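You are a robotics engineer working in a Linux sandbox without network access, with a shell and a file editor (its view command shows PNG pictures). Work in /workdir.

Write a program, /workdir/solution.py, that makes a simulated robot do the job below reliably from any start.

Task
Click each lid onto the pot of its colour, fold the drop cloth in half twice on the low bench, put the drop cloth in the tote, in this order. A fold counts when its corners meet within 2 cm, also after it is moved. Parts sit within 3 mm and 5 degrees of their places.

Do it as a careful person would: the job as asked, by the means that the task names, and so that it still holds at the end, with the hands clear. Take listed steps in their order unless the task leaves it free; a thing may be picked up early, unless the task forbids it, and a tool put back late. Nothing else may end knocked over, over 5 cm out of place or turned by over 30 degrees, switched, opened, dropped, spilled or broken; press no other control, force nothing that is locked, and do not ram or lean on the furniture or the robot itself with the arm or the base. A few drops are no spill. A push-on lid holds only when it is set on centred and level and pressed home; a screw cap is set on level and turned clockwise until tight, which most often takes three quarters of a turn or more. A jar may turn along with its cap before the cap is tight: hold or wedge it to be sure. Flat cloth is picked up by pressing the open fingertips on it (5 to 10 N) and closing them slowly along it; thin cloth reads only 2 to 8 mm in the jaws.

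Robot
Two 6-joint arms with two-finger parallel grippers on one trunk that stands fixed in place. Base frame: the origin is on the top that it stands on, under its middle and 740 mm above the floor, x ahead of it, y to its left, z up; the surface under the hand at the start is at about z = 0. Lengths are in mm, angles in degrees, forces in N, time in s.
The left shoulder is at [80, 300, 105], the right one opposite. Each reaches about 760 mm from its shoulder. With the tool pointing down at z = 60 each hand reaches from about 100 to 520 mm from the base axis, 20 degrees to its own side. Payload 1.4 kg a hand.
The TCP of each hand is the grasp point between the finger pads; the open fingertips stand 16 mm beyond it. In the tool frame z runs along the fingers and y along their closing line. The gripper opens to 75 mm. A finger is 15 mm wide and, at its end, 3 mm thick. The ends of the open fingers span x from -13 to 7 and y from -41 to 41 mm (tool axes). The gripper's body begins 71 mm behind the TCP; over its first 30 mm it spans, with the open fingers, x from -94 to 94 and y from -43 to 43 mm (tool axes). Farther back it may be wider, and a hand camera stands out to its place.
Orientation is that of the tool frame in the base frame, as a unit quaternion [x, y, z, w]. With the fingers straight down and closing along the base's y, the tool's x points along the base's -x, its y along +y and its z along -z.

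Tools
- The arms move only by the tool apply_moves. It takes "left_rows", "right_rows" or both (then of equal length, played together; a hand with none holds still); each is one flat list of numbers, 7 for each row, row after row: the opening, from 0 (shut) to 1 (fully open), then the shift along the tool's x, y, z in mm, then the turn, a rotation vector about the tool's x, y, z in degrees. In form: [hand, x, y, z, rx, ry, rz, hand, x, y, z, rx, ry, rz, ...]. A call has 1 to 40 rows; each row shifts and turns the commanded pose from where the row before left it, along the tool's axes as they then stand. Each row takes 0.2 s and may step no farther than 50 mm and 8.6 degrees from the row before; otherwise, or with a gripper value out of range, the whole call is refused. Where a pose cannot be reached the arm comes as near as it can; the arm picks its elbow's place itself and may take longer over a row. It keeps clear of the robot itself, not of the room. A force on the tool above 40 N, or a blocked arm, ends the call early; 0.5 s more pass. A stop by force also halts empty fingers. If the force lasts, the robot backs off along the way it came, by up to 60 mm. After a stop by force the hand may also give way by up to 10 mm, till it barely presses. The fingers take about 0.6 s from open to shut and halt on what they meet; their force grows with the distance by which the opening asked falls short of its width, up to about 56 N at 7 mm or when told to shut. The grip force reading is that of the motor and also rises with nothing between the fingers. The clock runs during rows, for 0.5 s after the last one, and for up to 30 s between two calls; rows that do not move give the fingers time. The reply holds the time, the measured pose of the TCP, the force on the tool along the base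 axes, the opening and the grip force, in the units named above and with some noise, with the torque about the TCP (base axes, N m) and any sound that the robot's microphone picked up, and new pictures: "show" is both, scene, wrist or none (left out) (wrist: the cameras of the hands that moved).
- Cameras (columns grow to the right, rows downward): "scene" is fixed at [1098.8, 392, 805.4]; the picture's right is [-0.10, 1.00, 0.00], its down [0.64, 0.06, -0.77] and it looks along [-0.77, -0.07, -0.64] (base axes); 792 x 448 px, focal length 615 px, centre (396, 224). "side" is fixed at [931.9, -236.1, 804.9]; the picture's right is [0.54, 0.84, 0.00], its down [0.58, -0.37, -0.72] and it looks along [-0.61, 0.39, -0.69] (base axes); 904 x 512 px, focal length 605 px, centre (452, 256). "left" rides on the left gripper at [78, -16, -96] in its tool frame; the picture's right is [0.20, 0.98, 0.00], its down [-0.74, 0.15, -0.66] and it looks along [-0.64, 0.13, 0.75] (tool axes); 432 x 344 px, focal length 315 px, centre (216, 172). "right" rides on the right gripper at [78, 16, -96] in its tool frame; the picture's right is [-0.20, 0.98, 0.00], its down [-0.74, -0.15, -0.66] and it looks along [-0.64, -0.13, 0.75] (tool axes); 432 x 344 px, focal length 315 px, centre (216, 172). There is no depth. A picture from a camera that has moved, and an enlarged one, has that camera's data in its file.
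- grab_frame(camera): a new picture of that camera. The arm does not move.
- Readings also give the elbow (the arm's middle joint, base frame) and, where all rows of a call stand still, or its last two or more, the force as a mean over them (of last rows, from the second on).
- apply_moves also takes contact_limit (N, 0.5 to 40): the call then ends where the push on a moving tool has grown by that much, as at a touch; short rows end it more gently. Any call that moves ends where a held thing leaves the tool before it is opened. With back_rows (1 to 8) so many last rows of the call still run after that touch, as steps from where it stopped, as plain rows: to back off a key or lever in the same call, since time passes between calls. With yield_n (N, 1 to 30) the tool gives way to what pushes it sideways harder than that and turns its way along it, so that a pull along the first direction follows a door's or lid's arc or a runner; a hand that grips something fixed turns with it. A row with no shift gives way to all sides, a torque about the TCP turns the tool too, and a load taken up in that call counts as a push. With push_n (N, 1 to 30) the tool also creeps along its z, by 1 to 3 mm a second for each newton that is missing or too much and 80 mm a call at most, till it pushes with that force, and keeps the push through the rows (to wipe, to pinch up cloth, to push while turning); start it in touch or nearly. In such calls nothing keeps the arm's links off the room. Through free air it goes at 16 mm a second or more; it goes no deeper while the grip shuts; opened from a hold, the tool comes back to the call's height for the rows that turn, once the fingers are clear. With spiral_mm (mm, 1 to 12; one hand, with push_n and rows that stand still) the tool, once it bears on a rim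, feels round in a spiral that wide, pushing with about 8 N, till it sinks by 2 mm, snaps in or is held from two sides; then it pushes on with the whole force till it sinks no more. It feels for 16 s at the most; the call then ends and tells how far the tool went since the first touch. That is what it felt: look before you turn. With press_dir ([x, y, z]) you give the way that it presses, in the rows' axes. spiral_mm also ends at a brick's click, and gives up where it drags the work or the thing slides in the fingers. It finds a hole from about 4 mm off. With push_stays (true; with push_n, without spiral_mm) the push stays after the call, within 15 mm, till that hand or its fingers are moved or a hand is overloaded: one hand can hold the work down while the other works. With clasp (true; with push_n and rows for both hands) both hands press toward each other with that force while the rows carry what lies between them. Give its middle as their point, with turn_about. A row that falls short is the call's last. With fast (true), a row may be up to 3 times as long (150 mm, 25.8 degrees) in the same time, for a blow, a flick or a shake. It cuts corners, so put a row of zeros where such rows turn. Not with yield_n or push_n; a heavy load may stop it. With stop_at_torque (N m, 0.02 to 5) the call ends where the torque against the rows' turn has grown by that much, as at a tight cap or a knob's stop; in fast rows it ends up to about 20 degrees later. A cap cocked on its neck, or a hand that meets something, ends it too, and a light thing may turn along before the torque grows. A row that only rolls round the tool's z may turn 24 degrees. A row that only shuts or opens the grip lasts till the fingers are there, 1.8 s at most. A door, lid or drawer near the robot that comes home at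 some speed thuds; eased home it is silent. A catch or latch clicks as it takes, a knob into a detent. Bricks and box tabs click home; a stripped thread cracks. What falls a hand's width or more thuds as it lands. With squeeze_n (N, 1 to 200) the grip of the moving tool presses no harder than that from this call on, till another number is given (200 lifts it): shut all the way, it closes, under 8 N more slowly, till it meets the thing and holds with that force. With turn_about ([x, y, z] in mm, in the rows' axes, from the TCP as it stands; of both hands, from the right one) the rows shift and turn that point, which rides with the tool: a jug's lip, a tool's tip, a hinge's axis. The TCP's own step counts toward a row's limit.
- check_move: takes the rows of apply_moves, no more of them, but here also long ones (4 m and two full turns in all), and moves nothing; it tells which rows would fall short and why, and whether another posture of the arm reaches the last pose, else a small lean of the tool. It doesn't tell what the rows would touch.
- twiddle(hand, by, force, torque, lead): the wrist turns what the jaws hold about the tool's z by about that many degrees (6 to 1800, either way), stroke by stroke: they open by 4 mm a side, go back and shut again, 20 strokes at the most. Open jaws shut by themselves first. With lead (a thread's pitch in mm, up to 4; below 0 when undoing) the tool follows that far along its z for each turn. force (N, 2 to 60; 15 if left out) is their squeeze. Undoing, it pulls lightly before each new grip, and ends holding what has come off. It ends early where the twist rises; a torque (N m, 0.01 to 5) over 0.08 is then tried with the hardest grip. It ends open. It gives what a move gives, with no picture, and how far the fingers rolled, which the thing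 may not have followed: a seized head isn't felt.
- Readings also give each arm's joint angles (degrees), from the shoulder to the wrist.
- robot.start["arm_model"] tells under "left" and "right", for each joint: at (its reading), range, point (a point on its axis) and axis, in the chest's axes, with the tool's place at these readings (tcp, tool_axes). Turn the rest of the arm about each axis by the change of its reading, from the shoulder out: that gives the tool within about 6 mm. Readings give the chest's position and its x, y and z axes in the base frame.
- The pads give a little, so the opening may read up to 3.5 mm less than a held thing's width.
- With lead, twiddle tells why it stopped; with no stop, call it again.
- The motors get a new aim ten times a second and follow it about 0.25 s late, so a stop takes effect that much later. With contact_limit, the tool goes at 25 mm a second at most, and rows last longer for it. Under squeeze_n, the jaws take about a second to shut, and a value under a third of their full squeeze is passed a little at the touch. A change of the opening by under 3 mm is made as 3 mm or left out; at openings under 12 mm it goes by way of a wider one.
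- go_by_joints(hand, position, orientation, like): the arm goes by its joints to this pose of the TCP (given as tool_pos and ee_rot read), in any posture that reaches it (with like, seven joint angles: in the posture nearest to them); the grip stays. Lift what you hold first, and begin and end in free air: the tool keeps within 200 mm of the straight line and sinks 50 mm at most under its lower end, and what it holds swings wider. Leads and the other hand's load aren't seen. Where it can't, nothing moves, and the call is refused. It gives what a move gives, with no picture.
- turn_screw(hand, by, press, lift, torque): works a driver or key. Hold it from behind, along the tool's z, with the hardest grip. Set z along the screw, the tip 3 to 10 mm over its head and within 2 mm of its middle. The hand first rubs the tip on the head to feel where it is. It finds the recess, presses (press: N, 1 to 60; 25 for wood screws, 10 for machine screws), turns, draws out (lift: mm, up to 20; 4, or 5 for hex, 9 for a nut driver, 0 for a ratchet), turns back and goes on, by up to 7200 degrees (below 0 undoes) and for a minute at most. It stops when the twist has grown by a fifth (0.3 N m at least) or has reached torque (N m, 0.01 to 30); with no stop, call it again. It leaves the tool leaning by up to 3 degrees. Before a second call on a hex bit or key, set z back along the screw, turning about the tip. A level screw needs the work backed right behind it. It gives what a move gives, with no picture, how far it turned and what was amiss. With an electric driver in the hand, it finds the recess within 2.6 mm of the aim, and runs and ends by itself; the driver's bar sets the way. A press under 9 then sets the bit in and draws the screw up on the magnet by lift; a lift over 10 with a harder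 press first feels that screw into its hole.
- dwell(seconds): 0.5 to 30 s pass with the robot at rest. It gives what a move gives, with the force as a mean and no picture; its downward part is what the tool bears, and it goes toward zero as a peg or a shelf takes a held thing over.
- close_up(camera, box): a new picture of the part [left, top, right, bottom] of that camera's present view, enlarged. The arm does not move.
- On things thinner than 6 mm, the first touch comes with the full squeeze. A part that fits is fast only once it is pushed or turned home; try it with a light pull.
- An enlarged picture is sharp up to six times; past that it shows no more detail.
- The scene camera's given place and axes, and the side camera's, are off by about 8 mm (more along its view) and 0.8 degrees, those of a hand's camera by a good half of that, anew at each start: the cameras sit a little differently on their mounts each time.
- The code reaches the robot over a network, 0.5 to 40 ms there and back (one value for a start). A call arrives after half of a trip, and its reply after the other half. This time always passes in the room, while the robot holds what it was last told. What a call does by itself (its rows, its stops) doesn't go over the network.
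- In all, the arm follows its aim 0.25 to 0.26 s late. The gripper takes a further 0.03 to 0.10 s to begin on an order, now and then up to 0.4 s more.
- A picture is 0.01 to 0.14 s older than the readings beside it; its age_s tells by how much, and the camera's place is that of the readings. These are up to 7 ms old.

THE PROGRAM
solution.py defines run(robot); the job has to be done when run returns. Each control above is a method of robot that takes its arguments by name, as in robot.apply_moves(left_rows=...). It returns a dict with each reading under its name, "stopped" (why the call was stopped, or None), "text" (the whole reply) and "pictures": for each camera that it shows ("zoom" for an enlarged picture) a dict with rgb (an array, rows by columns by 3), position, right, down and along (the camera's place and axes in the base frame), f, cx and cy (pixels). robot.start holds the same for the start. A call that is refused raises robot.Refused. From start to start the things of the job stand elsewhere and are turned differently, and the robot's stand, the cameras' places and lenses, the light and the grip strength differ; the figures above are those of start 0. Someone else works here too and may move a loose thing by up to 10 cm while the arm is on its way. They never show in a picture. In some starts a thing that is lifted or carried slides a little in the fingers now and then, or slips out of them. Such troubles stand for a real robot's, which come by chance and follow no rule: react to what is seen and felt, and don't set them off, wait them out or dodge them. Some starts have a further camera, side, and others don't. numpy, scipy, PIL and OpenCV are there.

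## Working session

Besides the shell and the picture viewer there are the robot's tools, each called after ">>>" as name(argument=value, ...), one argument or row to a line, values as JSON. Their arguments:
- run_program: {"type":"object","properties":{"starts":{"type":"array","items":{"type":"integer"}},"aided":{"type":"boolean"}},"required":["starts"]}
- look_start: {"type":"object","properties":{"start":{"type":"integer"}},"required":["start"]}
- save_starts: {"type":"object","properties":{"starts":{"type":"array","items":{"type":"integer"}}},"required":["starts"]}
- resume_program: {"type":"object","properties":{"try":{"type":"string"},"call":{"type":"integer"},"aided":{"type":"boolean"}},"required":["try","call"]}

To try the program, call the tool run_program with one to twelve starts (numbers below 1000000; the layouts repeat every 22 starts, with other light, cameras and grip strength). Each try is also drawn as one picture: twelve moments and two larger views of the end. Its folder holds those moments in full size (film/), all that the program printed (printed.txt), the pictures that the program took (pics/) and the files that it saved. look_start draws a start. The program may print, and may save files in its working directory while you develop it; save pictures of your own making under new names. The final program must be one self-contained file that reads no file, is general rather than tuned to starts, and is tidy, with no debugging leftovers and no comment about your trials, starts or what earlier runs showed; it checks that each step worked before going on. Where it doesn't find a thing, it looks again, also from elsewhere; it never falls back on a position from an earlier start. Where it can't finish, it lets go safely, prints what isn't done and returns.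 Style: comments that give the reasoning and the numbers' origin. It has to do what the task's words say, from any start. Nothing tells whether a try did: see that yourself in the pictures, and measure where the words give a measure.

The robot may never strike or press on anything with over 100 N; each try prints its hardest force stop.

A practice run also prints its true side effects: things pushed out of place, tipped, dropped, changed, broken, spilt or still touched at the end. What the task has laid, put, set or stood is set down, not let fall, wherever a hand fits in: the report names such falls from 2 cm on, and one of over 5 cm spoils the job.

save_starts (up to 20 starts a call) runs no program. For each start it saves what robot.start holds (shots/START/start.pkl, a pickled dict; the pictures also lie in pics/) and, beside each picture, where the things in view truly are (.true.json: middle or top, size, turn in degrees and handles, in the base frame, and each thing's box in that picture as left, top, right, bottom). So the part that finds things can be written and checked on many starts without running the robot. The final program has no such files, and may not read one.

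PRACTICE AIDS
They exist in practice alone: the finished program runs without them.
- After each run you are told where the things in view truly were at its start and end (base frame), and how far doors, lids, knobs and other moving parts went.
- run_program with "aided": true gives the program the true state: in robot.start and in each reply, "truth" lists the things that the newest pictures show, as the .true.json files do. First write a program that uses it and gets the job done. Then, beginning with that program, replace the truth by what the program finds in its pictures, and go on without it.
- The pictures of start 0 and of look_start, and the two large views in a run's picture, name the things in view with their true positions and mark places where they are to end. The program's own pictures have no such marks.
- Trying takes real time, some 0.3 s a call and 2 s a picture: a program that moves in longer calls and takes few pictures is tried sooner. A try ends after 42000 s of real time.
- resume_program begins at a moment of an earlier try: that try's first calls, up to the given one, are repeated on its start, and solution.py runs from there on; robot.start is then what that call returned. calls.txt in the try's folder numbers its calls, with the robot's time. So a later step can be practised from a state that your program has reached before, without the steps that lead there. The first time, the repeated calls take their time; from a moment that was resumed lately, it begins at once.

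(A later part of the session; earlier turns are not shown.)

```bash
cd /workdir; cat src/e_lids.py; cat exp/e3.py; cat dev/devtools.py; cat build.py
```

```text
# ----------------------------------------------------------------------------
# The lids
# ----------------------------------------------------------------------------

LID_JAW = 64.0  # 7 mm of air on each side of a lid, and still clear of its neighbours
RIM = BOARD_TOP + Pot.HEIGHT
SINK = 7.0  # a centred lid drops this far over the rim; the snap is one more mm


def lid_grip(foot, axes, yaw, lean):
    """Fingertip place and tool axes that hold a lid by its wall, the tips 2 mm above its
    foot. The pads' middle line slants 15 degrees to the tool."""
    ahead = 5 * np.tan(np.asarray(lean) - 15 * DEG)[..., None]
    return foot + (along(yaw) * ahead + 2 * UP) @ axes.T, axes @ tool_axes(yaw, lean)


class HeldLid(Lid):
    """A lid in the fingers; grip is its foot and its axes in the tool's frame."""

    def __init__(self, lid, arm):
        super().__init__(lid.colour, lid.place, [1.5, 1.5, 1.5, 2 * DEG, 2 * DEG, 1e-4])
        place, tool = arm.pose
        # Shutting centres the lid between the pads.
        self.grip = (lid.place - place) @ tool * [1, 0, 1], tool.T @ lid.axes

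    def ride(self, shot):
        axis = shot.tool @ self.grip[1][:, 2]
        tilt = unit(np.cross(UP, axis)) * np.arccos(np.clip(axis[2], -1, 1))
        self.pose.expected[:] = self.pose.value[:] = np.r_[shot.tcp + shot.tool @ self.grip[0], tilt]

    def measure(self, shot):
        """Takes the grip from the picture, since the lid may have slid. False if it is gone."""
        for reach in (6, 16):
            self.ride(shot)
            self.pose.give[:5] = np.repeat([reach / 4, reach / 3 * DEG], [3, 2])
            if quality(lock_on(shot, [self], [self.pose], reach)) > 0.5:
                self.grip = (self.place - shot.tcp) @ shot.tool, shot.tool.T @ self.axes
                return True
        return False

    def level_at(self, foot, yaw):
        """The hand's pose that holds the lid level, with its foot there."""
        tool = self.grip[1].T
        tool = turn(2, yaw + np.pi / 2 - heading(tool[:, 1])) @ tool
        return foot - tool @ self.grip[0], tool


class LidFitter(Surveyor):
    def look_closely(self, arm, held=None):
        """A picture that ties the arm to the pots and lids right where it is."""
        shot = self.hand_shot(arm)
        shot.play.value[:] = arm.local
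        shot.update()
        if held:
            held.ride(shot)
        if self.align(shot, 10, [held] if held else []):
            arm.local = shot.play.value.copy()
        return shot

    def plan_lid(self, lid, pot):
        """The arm, the lean and the two yaws with the most room at the lid and at the pot."""
        yaws = np.arange(-180, 180, 10) * DEG
        best = None
        for arm, lean in itertools.product(self.arms, np.arange(-20, 41, 5) * DEG):
            costs = []
            for foot, axes, ignore in ((lid.place, lid.axes, [lid]),
                                       (at_height(pot.place, RIM - SINK), np.eye(3), [lid, pot])):
                tip, tool = lid_grip(foot, axes, yaws, lean + 0 * yaws)
                q = np.array([arm.for_tip(tip + up * UP, tool) for up in (0, 45, 75 - foot[2])])
                room = arm.room_in_joints(q).min(0) / DEG
                gap = self.clearance(arm, q[0], LID_JAW, ignore, bench=False)
                cost = np.maximum(12 - room, 0) + np.maximum(10 - gap, 0)
                cost += 2 * np.abs(q[0, :, 4]) + 1.5 * np.abs(q[0, :, 5])
                costs.append(np.where((room > 2.5) & (gap > 1), cost, np.inf))
            total = costs[0][:, None] + costs[1] + np.abs(yaws[:, None] - yaws)
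            pick, place = np.unravel_index(total.argmin(), total.shape)
            cost = total.min() + abs(lean / DEG - 5) / 4 + norm(self.board - arm.base) / 15
            if np.isfinite(cost) and (best is None or cost < best[0]):
                best = cost, arm, lean, yaws[pick], yaws[place]
        if best is None:
            raise Trouble(f"the {lid.colour} lid lies out of reach")
        return best[1:]

    def pick_lid(self, arm, lid, yaw, lean):
        self.set_jaws({arm: LID_JAW})
        tip, tool = lid_grip(lid.place, lid.axes, yaw, lean)
        self.travel(arm, arm.for_tip(tip + 45 * lid.axes[:, 2], tool))
        earlier = [s for s in self.sightings if s.body is lid]
        for above in (18, 0):
            shot = self.look_closely(arm)
            seen = match_all(shot, [lid], 4, self.bodies)
            adjust(earlier + seen, [lid.pose])
            note('lid seen', quality(seen), lid.place, lid.pose.value[3:5] / DEG)
            if quality(seen) < 0.4:
                raise Trouble(f"the {lid.colour} lid is not where it was")
            tip, tool = lid_grip(lid.place, lid.axes, yaw, lean)
            self.straight(arm, tip + above * lid.axes[:, 2] - tool @ TIP, tool, speed=45)
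        self.settle(arm, tip, 2.5)
        held = HeldLid(lid, arm)
        self.set_jaws({arm: 0}, 5)
        self.wait(arm, 1)
        note('grip', arm.opening, arm.tip - tip)
        if not 43 < arm.opening < 53:
            raise Trouble(f"the fingers missed the {lid.colour} lid")
        return held

    def off_pot(self, arm, held, pot):
        """Looks, and gives the way from the lid's foot to the middle of the pot's rim."""
        shot = self.look_closely(arm, held)
        if arm.opening < 40 or not held.measure(shot):
            raise Trouble(f"the {held.colour} lid has slipped out")
        # The pot as this very picture shows it: what errors remain then cancel out.
        seen = Pot(pot.colour, pot.place, [0.5, 0.5, 0.2, 1e-4, 1e-4, 1e-4])
        others = [body for body in self.bodies if body is not pot] + [held]
        if quality(lock_on(shot, [seen], [seen.pose], 3, others)) < 0.3:
            raise Trouble(f"the {held.colour} pot is not where it was")
        note('off pot', at_height(seen.place, RIM) - held.place, 'tilt', held.axes[:2, 2] / DEG, 'grip', held.grip[0])
        return at_height(seen.place, RIM) - held.place

    def dip(self, arm, depth):
        """Lowers the hand by the shoulder alone. That arc is nearly upright, and no other
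        joint stirs in its friction."""
        step = depth / -arm.jacobian(arm.q, arm.tip)[2, 1]
        lead = np.sign(depth) * arm.friction(arm.q)[1]
        aim = arm.aim + np.eye(6)[1] * (step + lead - arm.lead[1])
        arm.lead[1] = lead
        self.send({arm: np.linspace(arm.aim, aim, 6)[1:]})

    def set_lid_on(self, arm, held, pot, yaw):
        """Centres the lid just above the rim and lets it down, till it drops over the rim."""
        for _ in range(5):
            for _ in range(6):
                shift = self.off_pot(arm, held, pot) + 3.5 * UP
                tilt = norm(held.axes[:2, 2])
                if tilt > 2.5 * DEG or norm(shift) > 7:
                    self.straight(arm, *held.level_at(held.place + shift + UP, yaw), speed=30)
                elif norm(shift[:2]) > 0.9 or abs(shift[2]) > 2.5:
                    self.settle(arm, arm.tip + shift * [1, 1, abs(shift[2]) > 1.5], 0.6)
                else:
                    break
            self.dip(arm, 3.5 - shift[2] + SINK + 6)
            if self.off_pot(arm, held, pot)[2] > SINK / 2:
                return
            self.dip(arm, -SINK - 7)
        raise Trouble(f"the {held.colour} lid does not go over the rim")

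    def press_home(self, arm, most):
        """Presses ever harder till the snap is heard."""
        rest, self.sounds = arm.aim, ""
        for force in range(6, most + 1, 4):
            if not self.bear(arm, -force * UP, rest):
                return "snap" in self.sounds
            if "snap" in self.sounds:
                break
        note('pressed', force, self.reply[arm.name + '_force'], self.sounds)
        self.bear(arm, 0 * UP, rest)
        return "snap" in self.sounds

    def lid_on_pot(self, arm, pot):
        """The lid as seen on its pot, or None if it does not sit there, centred and level."""
        lid = Lid(pot.colour, at_height(pot.place, RIM - SINK), [2, 2, 2, 3 * DEG, 3 * DEG, 1e-4])
        shot = self.look_closely(arm, None)
        sure = quality(lock_on(shot, [lid], [lid.pose], 6))
        off = lid.place - at_height(pot.place, RIM - SINK)
        note('on pot', sure, off, lid.pose.value[3:5] / DEG)
        sits = norm(off[:2]) < 3 and abs(off[2]) < 3 and norm(lid.axes[:2, 2]) < 5 * DEG
        return lid if sure > 0.5 and sits else None

    def press_with_fingertips(self, arm, lid):
        """A push on the lid's middle levels it, which the rigid grip may have kept it from."""
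        self.set_jaws({arm: 0}, 4)
        top, tool = lid.place + Lid.HEIGHT * UP, arm.pose[1]
        self.straight(arm, top + 6 * UP - tool @ TIP, speed=40)
        self.settle(arm, top + 4 * UP, 1.5)
        self.dip(arm, 10)
        snapped = self.press_home(arm, 38)
        self.straight(arm, arm.pose[0] + 28 * UP, speed=60)
        self.set_jaws({arm: LID_JAW}, 3)
        return snapped

    def fit_lid(self, colour):
        if colour not in self.lids or colour not in self.pots:
            raise Trouble(f"the {colour} lid or its pot is not in sight")
        lid, pot = self.lids[colour], self.pots[colour]
        arm, lean, yaw, pot_yaw = self.plan_lid(lid, pot)
        note(colour, arm.name, lean / DEG, yaw / DEG, pot_yaw / DEG)
        self.park(square_round(self.board, 160, 40, 20), [self.other(arm)])
        try:
            held = self.pick_lid(arm, lid, yaw, lean)
            del self.lids[colour]
            self.things = self.bodies
            self.carry_lid(arm, held, lid, pot, pot_yaw)
            snapped = self.press_home(arm, 30)
        finally:
            self.set_jaws({arm: LID_JAW}, 3)
            self.straight(arm, arm.pose[0] + np.clip(80 - arm.tip[2], 0, 60) * UP, speed=70)
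        lid = self.lid_on_pot(arm, pot)
        for _ in range(2):
            if lid and not snapped:
                snapped = self.press_with_fingertips(arm, lid)
                lid = self.lid_on_pot(arm, pot)
        if not snapped:
            raise Trouble(f"the {colour} lid has not snapped on")
        self.capped[colour] = lid or Lid(colour, at_height(pot.place, RIM - SINK), Lid.GIVE)
        self.things = self.bodies

    def carry_lid(self, arm, held, lid, pot, yaw):
        """Brings the lid onto its pot; if that fails, back down where it came from."""
        start = arm.pose
        above = RIM + 16
        lift = max(above + 25 * norm(lid.axes[:2, 2]) - lid.place[2], 12)
        raised = start[0] + lift * UP, start[1]

        def move(*poses):
            lines = [pose_line(a, b) for a, b in zip((arm.pose, *poses), poses)]
            self.follow({arm: np.vstack([arm.inverse(*line) for line in lines])}, 90)

        try:
            move(raised, held.level_at(at_height(pot.place, above), yaw))
            self.set_lid_on(arm, held, pot, yaw)
        except Trouble:
            if arm.opening > 40:
                move((arm.pose[0] + 12 * UP, arm.pose[1]), raised, start)
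            raise

    def fit_lids(self):
        """Gives what could not be done."""
        undone = []
        for colour in sorted(HUES, key=lambda c: norm(self.pots[c].place) if c in self.pots else 0):
            for tries_left in (3, 2, 1, 0):
                try:
                    self.fit_lid(colour)
                    break
                except Trouble as trouble:
                    note('trouble:', trouble)
                    if not tries_left:
                        undone.append(str(trouble))
                    self.look_again(min(self.arms, key=lambda arm: norm(arm.base - self.board)))
        return undone
def main(robot):
    m=LidFitter(robot);m.survey();note('surveyed')
    print(m.fit_lids())
    m.park(square_round(m.board,160,40,20))
import pickle, time, traceback, sys, os
np.set_printoptions(precision=1, suppress=True, linewidth=170)
_take = Mover.take
def take(self, reply):
    _take(self, reply)
    extra = [l for l in reply['text'].split('\n') if not any(l.startswith(a) for a in ('clock', 'left_', 'right_', 'chest', 'left joints', 'right joints', 'pics/', 'picture', 'Picture'))]
    if (extra or reply['stopped']) and not os.environ.get('QUIET'): note('   !', reply['clock'], reply['stopped'], [e[:150] for e in extra])
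Mover.take = take
def slim(r):
    return dict(r, pictures={c: dict(p, rgb=int(p['rgb'].sum(dtype=np.int64))) for c, p in r.get('pictures', {}).items()})
class Recorder:
    def __init__(s, robot):
        s._r = robot; s.start = robot.start; s.Refused = robot.Refused; s.n = 0
        s._f = open('replies.pkl', 'wb'); pickle.dump(('start', {}, slim(robot.start)), s._f); s.truth = robot.start.get('truth')
    def __getattr__(s, name):
        def call(**k):
            r = getattr(s._r, name)(**k); s.n += 1; CALLS[0] = s.n
            pickle.dump((name, k, slim(r)), s._f); s._f.flush()
            if r.get('truth'): s.truth = r['truth']
            return r
        return call
def run(robot):
    main(robot if type(robot).__name__ == 'Replay' else Recorder(robot))
LOG = []
def note(*a):
    line = ' '.join('%.2f' % x if isinstance(x, float) else str(x) for x in a)
    if os.environ.get('QUIET'): return
    if os.path.basename(os.getcwd()) == 'dev': print(line)
    else: open('notes.txt', 'a').write('%d: %s\n' % (CALLS[0], line))
CALLS = [0]
import sys,glob,re
src=''.join(open(f).read() for f in sorted(glob.glob('/workdir/src/[a-y]_*.py')))
open('/workdir/dev/lib.py','w').write(src+'\ndef note(*a): print(*a)\ndef keep(*a): pass\n')
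if len(sys.argv)>1:
    open('/workdir/solution.py','w').write(src+'\n\n'+open('/workdir/dev/devtools.py').read()+'\n\n'+open(sys.argv[1]).read())
else:
    src+=open(glob.glob('/workdir/src/z_*.py')[0]).read()
    open('/workdir/solution.py','w').write(re.sub(r'(?m)^ *(note|keep)\(.*\n','',src))
```

```bash
cd /workdir/runs; for s in 0 14 7; do echo "=== $s"; cat 020_start$s/notes.txt | cut -c1-220; cat 020_start$s/printed.txt; done
```

```text
=== 0
48: surveyed
48: green right 10.00 30.00 50.00
51: lid seen 0.00 [399.5 -85.8   1.8] [1.5 1.1]
53: trouble: the green lid is not where it was
62: green right 10.00 30.00 50.00
65: lid seen 0.00 [399.2 -85.7   1.7] [1.5 1. ]
67: trouble: the green lid is not where it was
76: green right 10.00 30.00 50.00
79: lid seen 0.00 [399.  -85.6   1.6] [1.5 1. ]
81: trouble: the green lid is not where it was
90: green right 10.00 30.00 50.00
93: lid seen 0.00 [399.  -85.5   1.6] [1.4 1. ]
95: trouble: the green lid is not where it was
104: blue right 20.00 30.00 40.00
107: lid seen 1.00 [ 484.  -110.3   10.8] [-0.   0.3]
109: lid seen 1.00 [ 484.  -110.3   10.8] [-0.   0.3]
114: grip 49.20 [ 1.4  3.4 -0.1]
116: off pot [ -3.9   4.4 -10.7] tilt [-1.2  0.6] grip [ 4.7  1.3 17.1]
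118: off pot [ 0.5 -0.4 -5.9] tilt [-1.2 -1.4] grip [ 4.5  0.9 18. ]
120: off pot [-0.8 -1.1  3.8] tilt [ 0.3 -0.2] grip [ 4.1  0.8 17.7]
125:    ! 214.50 None ['heard: snap']
125: pressed 22 [-1.7, -2.3, 24.6] heard: snap
129: on pot 0.95 [ 0.6  0.3 -1.7] [ 0.5 -0. ]
129: yellow right 20.00 40.00 40.00
132: lid seen 1.00 [245.6 -87.8  12.3] [-0.   0.3]
134: lid seen 1.00 [245.6 -87.8  12.3] [0.  0.3]
137: grip 48.00 [ 0.1 -0.2 -0.6]
139: off pot [  2.2  -2.7 -14.4] tilt [-0.3 -0.6] grip [ 2.7  1.3 18.6]
141: off pot [-0.1 -1.2 -2.7] tilt [-0.1 -0. ] grip [ 2.3  1.6 19.1]
146: off pot [-3.4 -0.9 -4.9] tilt [-1.  -0.5] grip [ 2.2  1.4 19.2]
151: off pot [ 0.8 -0.7 -5.3] tilt [-0.7 -0.4] grip [ 2.   1.2 19. ]
156: off pot [ 0.4 -0.7 -5.3] tilt [-0.8 -0.2] grip [ 2.2  1.2 19.2]
158: off pot [-0.9 -0.2  7.4] tilt [-0.   0.8] grip [ 2.   1.  18.9]
161:    ! 259.50 None ['heard: snap']
161: pressed 14 [0.7, -0.4, 14.6] heard: snap
165: on pot 0.95 [ 0.7  0.1 -1.5] [-0.1  0.2]
165: red right 25.00 40.00 40.00
168: lid seen 1.00 [325.8 -87.6  11.5] [0.3 0.1]
170: lid seen 1.00 [325.8 -87.6  11.5] [0.3 0. ]
177: grip 48.00 [0.1 2.  1. ]
179: off pot [ -0.    0.6 -13.1] tilt [-0.2  0.7] grip [ 5.7  1.4 18.5]
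181: off pot [-0.2 -2.8 -6.9] tilt [-0.5 -1.2] grip [ 5.5  1.4 19. ]
186: off pot [-1.1 -0.8  1.1] tilt [ 0.3 -1.6] grip [ 5.4  1.6 19.2]
191: off pot [-0.5  0.  -6.9] tilt [-0.5 -2.1] grip [ 5.2  1.1 19.5]
196: off pot [-1.2 -0.7 -3. ] tilt [-1.3 -2.4] grip [ 4.9  1.1 20. ]
198: off pot [ 2.3  4.1 -2.3] tilt [1.3 1.5] grip [ 5.4  1.4 19.6]
204: off pot [-1.7 -1.2  7.3] tilt [1.4 1.8] grip [ 5.5  1.3 19.4]
211:    ! 322.00 stopped in row 3 (right hand): the arm was blocked; the commanded pose is now the measured one ['heard: snap', 'stops so far: 1', 'stopped in row 3 (right hand): the arm was blocked; the commanded pose i
212:    ! 322.80 None ['stops so far: 1']
213:    ! 324.10 None ['stops so far: 1']
214:    ! 326.10 None ['stops so far: 1']
215:    ! 326.80 None ['stops so far: 1']
215: on pot 0.98 [ 2.   1.2 -4.3] [0.1 0.5]
216:    ! 330.50 None ['stops so far: 1']
['the green lid is not where it was']
=== 14
49: surveyed
49: green right 20.00 -30.00 -30.00
52: lid seen 1.00 [ 502.7 -541.3   11.3] [-0.1  0. ]
54: lid seen 0.86 [ 502.6 -541.4   11.3] [-0.1 -0. ]
57: grip 48.90 [-0.4 -1.   1.2]
59: off pot [ -1.1   1.4 -16.9] tilt [-0.4  0.7] grip [ 4.6 -0.3 19.1]
61: off pot [-0.5 -0.8 -5.6] tilt [-1.9 -0. ] grip [ 4.2 -0.6 19.9]
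66: off pot [-1.3  0.2 -2.9] tilt [-1.3 -1.4] grip [ 3.9 -0.2 20.1]
71: off pot [-0.2  0.8 -4.2] tilt [-1.7 -0.3] grip [ 3.8 -0.2 20.2]
73: off pot [-2.2  1.2  7.9] tilt [-0.3 -2.1] grip [ 3.8 -0.2 20.1]
76:    ! 131.60 None ['heard: snap']
76: pressed 14 [0.2, 1.0, 14.5] heard: snap
80: on pot 0.90 [ 0.6 -0.5 -0.8] [-0.1 -0.3]
80: trouble: the blue lid lies out of reach
89: trouble: the blue lid lies out of reach
97: trouble: the blue lid lies out of reach
105: trouble: the blue lid lies out of reach
114: yellow right 10.00 -40.00 -20.00
117: lid seen 0.00 [ 319.1 -536.4    0. ] [-0.2  0.2]
119: trouble: the yellow lid is not where it was
128: yellow right 10.00 -40.00 -20.00
131: lid seen 0.00 [ 319.2 -536.5    0. ] [-0.2  0.2]
133: trouble: the yellow lid is not where it was
142: yellow right 10.00 -40.00 -20.00
145: lid seen 0.00 [ 319.3 -536.5    0. ] [-0.2  0.2]
147: trouble: the yellow lid is not where it was
156: yellow right 10.00 -40.00 -20.00
159: lid seen 0.00 [ 319.2 -536.6    0. ] [-0.2  0.2]
161: trouble: the yellow lid is not where it was
170: red right 25.00 -50.00 -20.00
173: lid seen 0.12 [ 430.9 -525.1   11.7] [0.4 0.2]
175: trouble: the red lid is not where it was
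184: red right 25.00 -50.00 -20.00
187: lid seen 0.00 [ 430.9 -525.    11.7] [0.3 0.2]
189: trouble: the red lid is not where it was
198: red right 25.00 -50.00 -20.00
201: lid seen 0.12 [ 430.9 -525.    11.7] [0.4 0.3]
203: trouble: the red lid is not where it was
212: red right 25.00 -50.00 -20.00
215: lid seen 0.18 [ 430.9 -524.9   11.7] [0.4 0.3]
217: trouble: the red lid is not where it was
['the blue lid lies out of reach', 'the yellow lid is not where it was', 'the red lid is not where it was']
=== 7
49: surveyed
49: green right 5.00 30.00 50.00
52: lid seen 1.00 [ 404.2 -141.5   11.6] [-0.  -0.1]
54: lid seen 1.00 [ 404.2 -141.5   11.6] [-0.  -0.1]
57: grip 49.00 [-1.3 -0.4 -1. ]
59: off pot [ -1.    1.4 -12.9] tilt [-2.5  0.4] grip [ 1.4  0.1 17.7]
61: off pot [-1.4  1.7 -4.9] tilt [ 2.3 -0.4] grip [ 0.7 -0.2 17.8]
64: off pot [ 0.9 -0.5 -4.6] tilt [ 3.  -0.6] grip [ 0.4 -0.1 17.9]
66: off pot [-0.1  2.3 -1.5] tilt [0.3 1.1] grip [ 0.8 -0.2 17.7]
71: off pot [ 0.2 -1.3 -3.6] tilt [-0.5  0.8] grip [ 0.9 -0.1 17.5]
76: off pot [-0.6 -0.2 -3.3] tilt [-0.4  0.9] grip [ 1.   0.2 17.6]
78: off pot [-0.5  0.6  4.8] tilt [0.7 1.7] grip [ 0.4 -0.2 17.5]
79:    ! 136.40 None ['heard: snap']
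79: pressed 6 [-1.7, -1.4, 11.5] heard: snap
81:    ! 139.10 None ["right hand out of reach, approached as far as the arm can: row 1 (row 1: the arm can't take that pose from this posture; short by 0.0 mm and 3.0 degre"]
84: on pot 0.74 [-0.6 -1.2  0.5] [-1.  -0.2]
84: blue right 25.00 20.00 40.00
87: lid seen 1.00 [ 516.1 -160.3    6.8] [11.3 16.9]
89: lid seen 1.00 [ 516.1 -160.3    6.8] [11.2 16.9]
94: grip 48.00 [ 0.6  0.2 -1.5]
96: off pot [ -0.2   0.4 -14. ] tilt [-0.8  0.5] grip [ 5.4  0.3 16.6]
98: off pot [ 0.3  0.9 -5.8] tilt [-2.  -0.5] grip [ 5.5  0.4 17.1]
100: off pot [-1.  -0.2 -3.2] tilt [-1.1 -0.8] grip [ 5.1  0.  17.6]
105: off pot [-0.7 -0.6 -2.7] tilt [-0.8 -0.9] grip [ 4.7 -0.2 17.7]
110: off pot [ 0.6  0.2 -1.9] tilt [-0.5 -0.7] grip [ 4.9 -0.  17.8]
112: off pot [-1.1 -0.6  7. ] tilt [-0.1  0.1] grip [ 4.8 -0.1 17.6]
115:    ! 182.50 None ['heard: snap']
115: pressed 14 [-2.2, -1.0, 14.2] heard: snap
119: on pot 1.00 [ 0.4  0.1 -1.4] [-0.4 -0.5]
119: yellow right 10.00 20.00 30.00
122: lid seen 1.00 [ 247.3 -173.7   12.8] [26.6  0.7]
124: lid seen 0.98 [ 247.4 -173.7   12.9] [26.6  0.7]
129:    ! 198.70 stopped in row 1 (right hand): the force on the tool passed its limit at 40 N (the readings are from after the stop); the commanded pose is now the measured one ['stops so far: 1, the hardest at 40 N', '
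130:    ! 199.50 None ['stops so far: 1, the hardest at 40 N']
131:    ! 200.90 None ['stops so far: 1, the hardest at 40 N']
131: grip 47.70 [ 3.3 -0.5 -0.3]
132:    ! 205.20 None ['stops so far: 1, the hardest at 40 N']
133:    ! 205.90 None ['stops so far: 1, the hardest at 40 N']
134:    ! 210.50 None ['stops so far: 1, the hardest at 40 N']
135:    ! 211.80 None ['stops so far: 1, the hardest at 40 N']
136:    ! 213.60 None ['stops so far: 1, the hardest at 40 N']
136: trouble: the yellow pot is not where it was
137:    ! 215.50 None ['stops so far: 1, the hardest at 40 N']
139: yellow right 10.00 30.00 30.00
140:    ! 216.80 None ['stops so far: 1, the hardest at 40 N']
141:    ! 218.70 None ['stops so far: 1, the hardest at 40 N']
142:    ! 219.40 None ['stops so far: 1, the hardest at 40 N']
142: lid seen 1.00 [ 245.2 -181.5   10. ] [20.  -0.2]
143:    ! 221.10 None ['stops so far: 1, the hardest at 40 N']
144:    ! 221.80 None ['stops so far: 1, the hardest at 40 N']
144: lid seen 1.00 [ 245.2 -181.5   10.1] [20.  -0.2]
145:    ! 223.20 None ['stops so far: 1, the hardest at 40 N']
146:    ! 224.90 None ['stops so far: 1, the hardest at 40 N']
147:    ! 225.60 None ['stops so far: 1, the hardest at 40 N']
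147: grip 48.20 [ 1.2 -1.   0.1]
148:    ! 229.70 None ['stops so far: 1, the hardest at 40 N']
149:    ! 230.40 None ['stops so far: 1, the hardest at 40 N']
150:    ! 234.80 None ['stops so far: 1, the hardest at 40 N']
151:    ! 236.10 None ['stops so far: 1, the hardest at 40 N']
152:    ! 237.80 None ['stops so far: 1, the hardest at 40 N']
152: trouble: the yellow pot is not where it was
153:    ! 239.80 None ['stops so far: 1, the hardest at 40 N']
156:    ! 244.70 None ['stops so far: 1, the hardest at 40 N']
157:    ! 245.50 None ['stops so far: 1, the hardest at 40 N']
158:    ! 246.60 None ['stops so far: 1, the hardest at 40 N']
159:    ! 247.30 None ['stops so far: 1, the hardest at 40 N']
160:    ! 248.40 None ['stops so far: 1, the hardest at 40 N']
161:    ! 249.10 None ['stops so far: 1, the hardest at 40 N']
161: yellow right 10.00 30.00 30.00
162:    ! 250.10 None ['stops so far: 1, the hardest at 40 N']
163:    ! 254.00 None ['stops so far: 1, the hardest at 40 N']
164:    ! 254.80 None ['stops so far: 1, the hardest at 40 N']
164: lid seen 1.00 [ 240.3 -183.6    8.9] [18.5 -0. ]
165:    ! 256.30 None ['stops so far: 1, the hardest at 40 N']
166:    ! 257.10 None ['stops so far: 1, the hardest at 40 N']
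166: lid seen 1.00 [ 240.3 -183.6    8.9] [18.5 -0.1]
167:    ! 258.40 None ['stops so far: 1, the hardest at 40 N']
168:    ! 259.80 None ['stops so far: 1, the hardest at 40 N']
169:    ! 261.10 None ['stops so far: 1, the hardest at 40 N']
170:    ! 262.80 None ['stops so far: 1, the hardest at 40 N']
171:    ! 263.50 None ['stops so far: 1, the hardest at 40 N']
171: grip 48.00 [ 2.1 -0.7 -1. ]
172:    ! 267.80 None ['stops so far: 1, the hardest at 40 N']
173:    ! 268.60 None ['stops so far: 1, the hardest at 40 N']
174:    ! 273.10 None ['stops so far: 1, the hardest at 40 N']
175:    ! 274.50 None ['stops so far: 1, the hardest at 40 N']
176:    ! 276.20 None ['stops so far: 1, the hardest at 40 N']
176: trouble: the yellow pot is not where it was
177:    ! 278.10 None ['stops so far: 1, the hardest at 40 N']
180:    ! 282.70 None ['stops so far: 1, the hardest at 40 N']
181:    ! 283.40 None ['stops so far: 1, the hardest at 40 N']
182:    ! 284.40 None ['stops so far: 1, the hardest at 40 N']
183:    ! 285.20 None ['stops so far: 1, the hardest at 40 N']
184:    ! 286.40 None ['stops so far: 1, the hardest at 40 N']
185:    ! 287.10 None ['stops so far: 1, the hardest at 40 N']
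185: yellow right 10.00 30.00 30.00
186:    ! 288.10 None ['stops so far: 1, the hardest at 40 N']
187:    ! 292.70 None ['stops so far: 1, the hardest at 40 N']
188:    ! 293.40 None ['stops so far: 1, the hardest at 40 N']
188: lid seen 1.00 [ 236.5 -184.6    8.3] [18.8 -0.4]
189:    ! 295.00 None ['stops so far: 1, the hardest at 40 N']
190:    ! 295.70 None ['stops so far: 1, the hardest at 40 N']
190: lid seen 1.00 [ 236.6 -184.6    8.3] [18.8 -0.4]
191:    ! 297.10 None ['stops so far: 1, the hardest at 40 N']
192:    ! 298.40 None ['stops so far: 1, the hardest at 40 N']
193:    ! 299.70 None ['stops so far: 1, the hardest at 40 N']
194:    ! 301.60 None ['stops so far: 1, the hardest at 40 N']
195:    ! 302.40 None ['stops so far: 1, the hardest at 40 N']
195: grip 47.40 [ 3.2 -0.3 -0.6]
196:    ! 306.70 None ['stops so far: 1, the hardest at 40 N']
197:    ! 307.40 None ['stops so far: 1, the hardest at 40 N']
198:    ! 312.00 None ['stops so far: 1, the hardest at 40 N']
199:    ! 313.10 None ['stops so far: 1, the hardest at 40 N']
200:    ! 314.80 None ['stops so far: 1, the hardest at 40 N']
200: trouble: the yellow pot is not where it was
201:    ! 316.80 None ['stops so far: 1, the hardest at 40 N']
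204:    ! 319.30 None ['stops so far: 1, the hardest at 40 N']
205:    ! 320.10 None ['stops so far: 1, the hardest at 40 N']
206:    ! 321.20 None ['stops so far: 1, the hardest at 40 N']
207:    ! 321.90 None ['stops so far: 1, the hardest at 40 N']
208:    ! 323.00 None ['stops so far: 1, the hardest at 40 N']
209:    ! 323.70 None ['stops so far: 1, the hardest at 40 N']
209: red right 15.00 30.00 30.00
210:    ! 324.70 None ['stops so far: 1, the hardest at 40 N']
211:    ! 326.20 None ['stops so far: 1, the hardest at 40 N']
212:    ! 326.90 None ['stops so far: 1, the hardest at 40 N']
212: lid seen 1.00 [ 324.1 -141.2   12.3] [0.1 0. ]
213:    ! 328.60 None ['stops so far: 1, the hardest at 40 N']
214:    ! 329.30 None ['stops so far: 1, the hardest at 40 N']
214: lid seen 1.00 [ 324.1 -141.2   12.3] [0.1 0. ]
215:    ! 330.70 None ['stops so far: 1, the hardest at 40 N']
216:    ! 332.20 None ['stops so far: 1, the hardest at 40 N']
217:    ! 332.90 None ['stops so far: 1, the hardest at 40 N']
217: grip 49.00 [-1.5  0.  -0.1]
218:    ! 336.60 None ['stops so far: 1, the hardest at 40 N']
219:    ! 337.40 None ['stops so far: 1, the hardest at 40 N']
219: off pot [  0.3   1.8 -14.1] tilt [-1.1 -0.7] grip [ 2.3 -0.2 18.7]
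220:    ! 338.70 None ['stops so far: 1, the hardest at 40 N']
221:    ! 339.50 None ['stops so far: 1, the hardest at 40 N']
221: off pot [ 0.8 -1.1 -3.6] tilt [1.2 0.6] grip [ 2.1  0.2 18.5]
222:    ! 340.80 None ['stops so far: 1, the hardest at 40 N']
223:    ! 342.10 None ['stops so far: 1, the hardest at 40 N']
224:    ! 343.50 None ['stops so far: 1, the hardest at 40 N']
225:    ! 344.80 None ['stops so far: 1, the hardest at 40 N']
226:    ! 345.50 None ['stops so far: 1, the hardest at 40 N']
226: off pot [ 1.2 -0.8 -3. ] tilt [1.8 1.1] grip [ 2.4  0.6 18.4]
227:    ! 346.90 None ['stops so far: 1, the hardest at 40 N']
228:    ! 348.40 None ['stops so far: 1, the hardest at 40 N']
229:    ! 349.80 None ['stops so far: 1, the hardest at 40 N']
230:    ! 351.10 None ['stops so far: 1, the hardest at 40 N']
231:    ! 351.80 None ['stops so far: 1, the hardest at 40 N']
231: off pot [-0.8  0.2 -3.7] tilt [1.7 0.7] grip [ 2.3  0.6 18.4]
232:    ! 353.50 None ['stops so far: 1, the hardest at 40 N']
233:    ! 354.20 None ['stops so far: 1, the hardest at 40 N']
233: off pot [-1.6 -0.5 10.1] tilt [2.8 1.5] grip [ 2.6  0.3 18.6]
234:    ! 355.40 None ['stops so far: 1, the hardest at 40 N']
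235:    ! 356.50 None ['stops so far: 1, the hardest at 40 N']
236:    ! 357.60 None ['heard: snap', 'stops so far: 1, the hardest at 40 N']
236: pressed 14 [-2.3, -1.7, 15.5] heard: snap
237:    ! 358.70 None ['stops so far: 1, the hardest at 40 N']
238:    ! 360.10 None ['stops so far: 1, the hardest at 40 N']
239:    ! 361.60 None ['stops so far: 1, the hardest at 40 N']
240:    ! 362.30 None ['stops so far: 1, the hardest at 40 N']
240: on pot 0.93 [ 0.7  1.4 -3.2] [0.7 2.3]
241:    ! 365.90 None ['stops so far: 1, the hardest at 40 N']
['the yellow pot is not where it was']
```

```bash
cd /workdir; cat truth.py; python3 -c "
from truth import things
for s in (0,14,7):
    for t in things(s): print(s,t)
" | cut -c1-260; cat dev/pics.py; cat dev/replay.py; ls runs/020_start0/pics | head -80
```

```text
import json,glob
def things(s):
    out=[]
    for c in ('scene','side','left','right'):
        try: d=json.load(open(f'/workdir/shots/{s}/pics/000_{c}.true.json'))
        except FileNotFoundError: continue
        for t in d['things']:
            k={a:b for a,b in t.items() if a!='box'}
            if k not in out: out.append(k)
    return out
0 {'name': 'pot lid', 'centre': [405.0, -89.0, 19.0], 'size': [50.0, 50.0, 13.0], 'yaw': 90.0, 'tilt': 0, 'foot_top_z': [12.0, 25.0]}
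0 {'name': 'pot lid', 'centre': [483.0, -112.0, 19.0], 'size': [50.0, 50.0, 13.0], 'yaw': 87.0, 'tilt': 0, 'foot_top_z': [12.0, 25.0]}
0 {'name': 'pot lid', 'centre': [245.0, -89.0, 19.0], 'size': [50.0, 50.0, 13.0], 'yaw': 90.0, 'tilt': 0, 'foot_top_z': [12.0, 25.0]}
0 {'name': 'pot lid', 'centre': [325.0, -89.0, 19.0], 'size': [50.0, 50.0, 13.0], 'yaw': 90.0, 'tilt': 0, 'foot_top_z': [12.0, 25.0]}
0 {'name': 'drop cloth', 'centre': [383.0, 276.0, 29.0], 'corners': [[468.0, 184.0, 1.0], [447.0, 317.0, 32.0], [292.0, 377.0, 1.0], [316.0, 182.0, 6.0]], 'top_z': 94.0, 'own_corners': [[292.0, 377.0, 1.0], [366.0, 292.0, 1.0], [316.0, 182.0, 6.0], [492.0, 251
0 {'name': 'low bench', 'top': [200.0, 330.0, 0.0], 'size': [1480.0, 800.0], 'yaw': 90.0}
0 {'name': 'tote', 'top': [348.0, 734.0, 4.0], 'size': [228.0, 298.0], 'yaw': 92.0}
0 {'name': 'paint pot board', 'centre': [365.0, -35.0, 9.0], 'size': [170.0, 310.0, 18.0], 'yaw': 90.0, 'tilt': 0, 'foot_top_z': [0.0, 18.0]}
0 {'name': 'paint pot strip', 'centre': [365.0, 1.0, 33.0], 'size': [56.0, 266.0, 42.0], 'yaw': 90.0, 'tilt': 0, 'foot_top_z': [12.0, 54.0]}
14 {'name': 'pot lid', 'centre': [505.0, -539.0, 19.0], 'size': [50.0, 50.0, 13.0], 'yaw': 90.0, 'tilt': 0, 'foot_top_z': [12.0, 25.0]}
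14 {'name': 'pot lid', 'centre': [606.0, -557.0, 17.0], 'size': [50.0, 50.0, 13.0], 'yaw': -102.0, 'tilt': 20, 'foot_top_z': [-1.0, 35.0]}
14 {'name': 'pot lid', 'centre': [336.0, -526.0, 19.0], 'size': [50.0, 50.0, 13.0], 'yaw': 15.0, 'tilt': 0, 'foot_top_z': [12.0, 25.0]}
14 {'name': 'pot lid', 'centre': [433.0, -523.0, 19.0], 'size': [50.0, 50.0, 13.0], 'yaw': -173.0, 'tilt': 0, 'foot_top_z': [12.0, 25.0]}
14 {'name': 'drop cloth', 'centre': [376.0, -151.0, 23.0], 'corners': [[423.0, -78.0, 16.0], [338.0, -27.0, 22.0], [280.0, -269.0, 1.0], [448.0, -216.0, 7.0]], 'top_z': 70.0, 'own_corners': [[318.0, -49.0, 7.0], [354.0, -150.0, 1.0], [272.0, -235.0, 1.0], [443
14 {'name': 'low bench', 'top': [300.0, -120.0, 0.0], 'size': [1480.0, 800.0], 'yaw': 90.0}
14 {'name': 'tote', 'top': [470.0, 280.0, 4.0], 'size': [228.0, 298.0], 'yaw': 91.0}
14 {'name': 'tote', 'centre': [470.0, 280.0, 30.0], 'size': [240.0, 310.0, 60.0], 'yaw': 91.0, 'tilt': 0, 'foot_top_z': [0.0, 60.0]}
14 {'name': 'paint pot board', 'centre': [465.0, -485.0, 9.0], 'size': [170.0, 310.0, 18.0], 'yaw': 90.0, 'tilt': 0, 'foot_top_z': [0.0, 18.0]}
14 {'name': 'paint pot strip', 'centre': [465.0, -449.0, 33.0], 'size': [56.0, 266.0, 42.0], 'yaw': 90.0, 'tilt': 0, 'foot_top_z': [12.0, 54.0]}
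7 {'name': 'pot lid', 'centre': [405.0, -139.0, 19.0], 'size': [50.0, 50.0, 13.0], 'yaw': 90.0, 'tilt': 0, 'foot_top_z': [12.0, 25.0]}
7 {'name': 'pot lid', 'centre': [519.0, -159.0, 15.0], 'size': [50.0, 50.0, 13.0], 'yaw': -30.0, 'tilt': 20, 'foot_top_z': [-1.0, 30.0]}
7 {'name': 'pot lid', 'centre': [248.0, -174.0, 17.0], 'size': [50.0, 50.0, 13.0], 'yaw': -144.0, 'tilt': 28, 'foot_top_z': [-5.0, 40.0]}
7 {'name': 'pot lid', 'centre': [325.0, -139.0, 19.0], 'size': [50.0, 50.0, 13.0], 'yaw': 90.0, 'tilt': 0, 'foot_top_z': [12.0, 25.0]}
7 {'name': 'drop cloth', 'centre': [302.0, 259.0, 26.0], 'corners': [[320.0, 351.0, 32.0], [246.0, 397.0, 2.0], [195.0, 134.0, 38.0], [404.0, 140.0, 10.0]], 'top_z': 80.0, 'own_corners': [[233.0, 386.0, 1.0], [267.0, 266.0, 1.0], [195.0, 134.0, 38.0], [399.0, 
7 {'name': 'low bench', 'top': [200.0, 280.0, 0.0], 'size': [1480.0, 800.0], 'yaw': 90.0}
7 {'name': 'tote', 'top': [346.0, 700.0, 4.0], 'size': [228.0, 298.0], 'yaw': 80.0}
7 {'name': 'paint pot board', 'centre': [365.0, -85.0, 9.0], 'size': [170.0, 310.0, 18.0], 'yaw': 90.0, 'tilt': 0, 'foot_top_z': [0.0, 18.0]}
7 {'name': 'paint pot strip', 'centre': [365.0, -49.0, 33.0], 'size': [56.0, 266.0, 42.0], 'yaw': 90.0, 'tilt': 0, 'foot_top_z': [12.0, 54.0]}
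7 {'name': 'tote', 'centre': [346.0, 700.0, 30.0], 'size': [240.0, 310.0, 60.0], 'yaw': 80.0, 'tilt': 0, 'foot_top_z': [0.0, 60.0]}
import sys,glob
from cam import *
run=glob.glob('/workdir/runs/'+sys.argv[1]+'*')[0]
pat=sys.argv[2] if len(sys.argv)>2 else ''
cols=int(sys.argv[3]) if len(sys.argv)>3 else 4
a,z=(int(sys.argv[4]),int(sys.argv[5])) if len(sys.argv)>5 else (1,9999)
import re
fs=[f for f in sorted(glob.glob(run+'/pics/*.png'),key=lambda f:int(f.split('/')[-1].split('_')[0])) if re.search(pat,f.split('/')[-1]) and a<=int(f.split('/')[-1].split('_')[0])<=z]
ims=[]
W=1600//cols
for f in fs:
    im=cv2.imread(f)[:,:,::-1];k=min(W/im.shape[1],W*.66/im.shape[0]);im=cv2.resize(im,None,fx=k,fy=k,interpolation=cv2.INTER_AREA)
    cv2.putText(im,f.split('/')[-1][:-4],(4,14),0,.45,(255,0,255),1);ims.append(im)
print(len(ims));sheet(ims,cols,'/workdir/view/a.png')
"python3 replay.py RUNPREFIX : runs solution.py on the recorded replies"
import sys,glob,pickle,runpy,cv2
def records(prefix):
    d=glob.glob('/workdir/runs/'+prefix+'*')[0];f=open(d+'/replies.pkl','rb');out=[]
    files=sorted(glob.glob(d+'/pics/*.png'),key=lambda f:int(f.split('/')[-1].split('_')[0]))
    while True:
        try: out.append(pickle.load(f))
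        except EOFError: return out
        for c,p in out[-1][2]['pictures'].items():
            for k in [k for k in files if k.endswith('_'+c+'.png')]:
                im=cv2.imread(k)[:,:,::-1];files.remove(k)
                if int(im.sum(dtype='int64'))==p['rgb']: p['rgb']=im.copy();p['file']=k;break
class End(BaseException): pass
class Replay:
    replay=True
    class Refused(Exception): pass
    def __init__(s,prefix,stop=None):
        s.rec=records(prefix)[:stop];s.start=s.rec[0][2];s.n=0;s.truth=s.start.get('truth')
    def __getattr__(s,name):
        def call(**k):
            s.n+=1
            if s.n>=len(s.rec): raise End('record ends')
            if s.rec[s.n][0]!=name: raise End(f'call {s.n} differs: {name} for {s.rec[s.n][0]}')
            if s.rec[s.n][2].get('truth'): s.truth=s.rec[s.n][2]['truth']
            return s.rec[s.n][2]
        return call
if __name__=='__main__':
    try: runpy.run_path('/workdir/solution.py')['run'](Replay(sys.argv[1]))
    except End as e: print('END',e)
000_left.json
000_left.png
000_right.json
000_right.png
000_scene.json
000_scene.png
000_side.json
000_side.png
003_scene.json
003_scene.png
004_side.json
004_side.png
005_zoom.json
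005_zoom.png
006_zoom.json
006_zoom.png
007_zoom.json
007_zoom.png
008_zoom.json
008_zoom.png
011_right.json
011_right.png
013_right.json
013_right.png
016_right.json
016_right.png
018_right.json
018_right.png
020_right.json
020_right.png
023_right.json
023_right.png
026_right.json
026_right.png
028_right.json
028_right.png
031_right.json
031_right.png
033_right.json
033_right.png
036_left.json
036_left.png
038_left.json
038_left.png
041_left.json
041_left.png
043_left.json
043_left.png
046_left.json
046_left.png
049_left.json
049_left.png
052_left.json
052_left.png
054_left.json
054_left.png
057_left.json
057_left.png
059_left.json
059_left.png
063_right.json
063_right.png
068_zoom.json
068_zoom.png
069_zoom.json
069_zoom.png
071_right.json
071_right.png
075_right.json
075_right.png
077_right.json
077_right.png
081_right.json
081_right.png
085_zoom.json
085_zoom.png
086_zoom.json
086_zoom.png
089_right.json
089_right.png
```

```bash
cd /workdir/dev; cat > an9.py <<'EOF'
"python3 an9.py RUN call1 call2 ...: draws the model on the shots taken at these calls"
import sys,runpy,os
os.environ['QUIET']='1'
from replay import *
from cam import sheet
import numpy as np
g=runpy.run_path('/workdir/solution.py')
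G=g['run'].__globals__
want=[int(a) for a in sys.argv[2:]]
R=Replay(sys.argv[1],max(want)+2);ims=[]
S=G['Surveyor'];hs=S.hand_shot;pend=[]
def draw(m,shot,n):
    im=cv2.resize(shot.rgb,None,fx=2,fy=2)
    im[cv2.resize(shot.hidden,None,fx=2,fy=2)>0]//=2
    for b in m.bodies:
        for part in b.outline((shot.place-b.place)@b.axes):
            for u in shot.pixel(b.place+part[0]@b.axes.T): cv2.circle(im,tuple(np.clip((u+.5)*2,-999,9999).astype(int).tolist()),1,(255,0,255),-1)
    cv2.putText(im,str(n),(4,18),0,.6,(255,255,255),2);ims.append(im)
ga=Replay.__getattr__
def hand_shot(m,arm):
    s=hs(m,arm)
    if R.n in want: pend.append((m,s,R.n))
    return s
S.hand_shot=hand_shot
def getattr_(s,name):
    while pend: draw(*pend.pop())
    return ga(s,name)
Replay.__getattr__=getattr_
try: g['run'](R)
except End as e: print(e)
sheet(ims,2,'/workdir/view/a.png')
EOF
python3 an9.py 020_start14 173 187; cp ../view/a.png ../view/b.png; python3 an9.py 020_start7 124 136
```

```text
record ends
record ends
```

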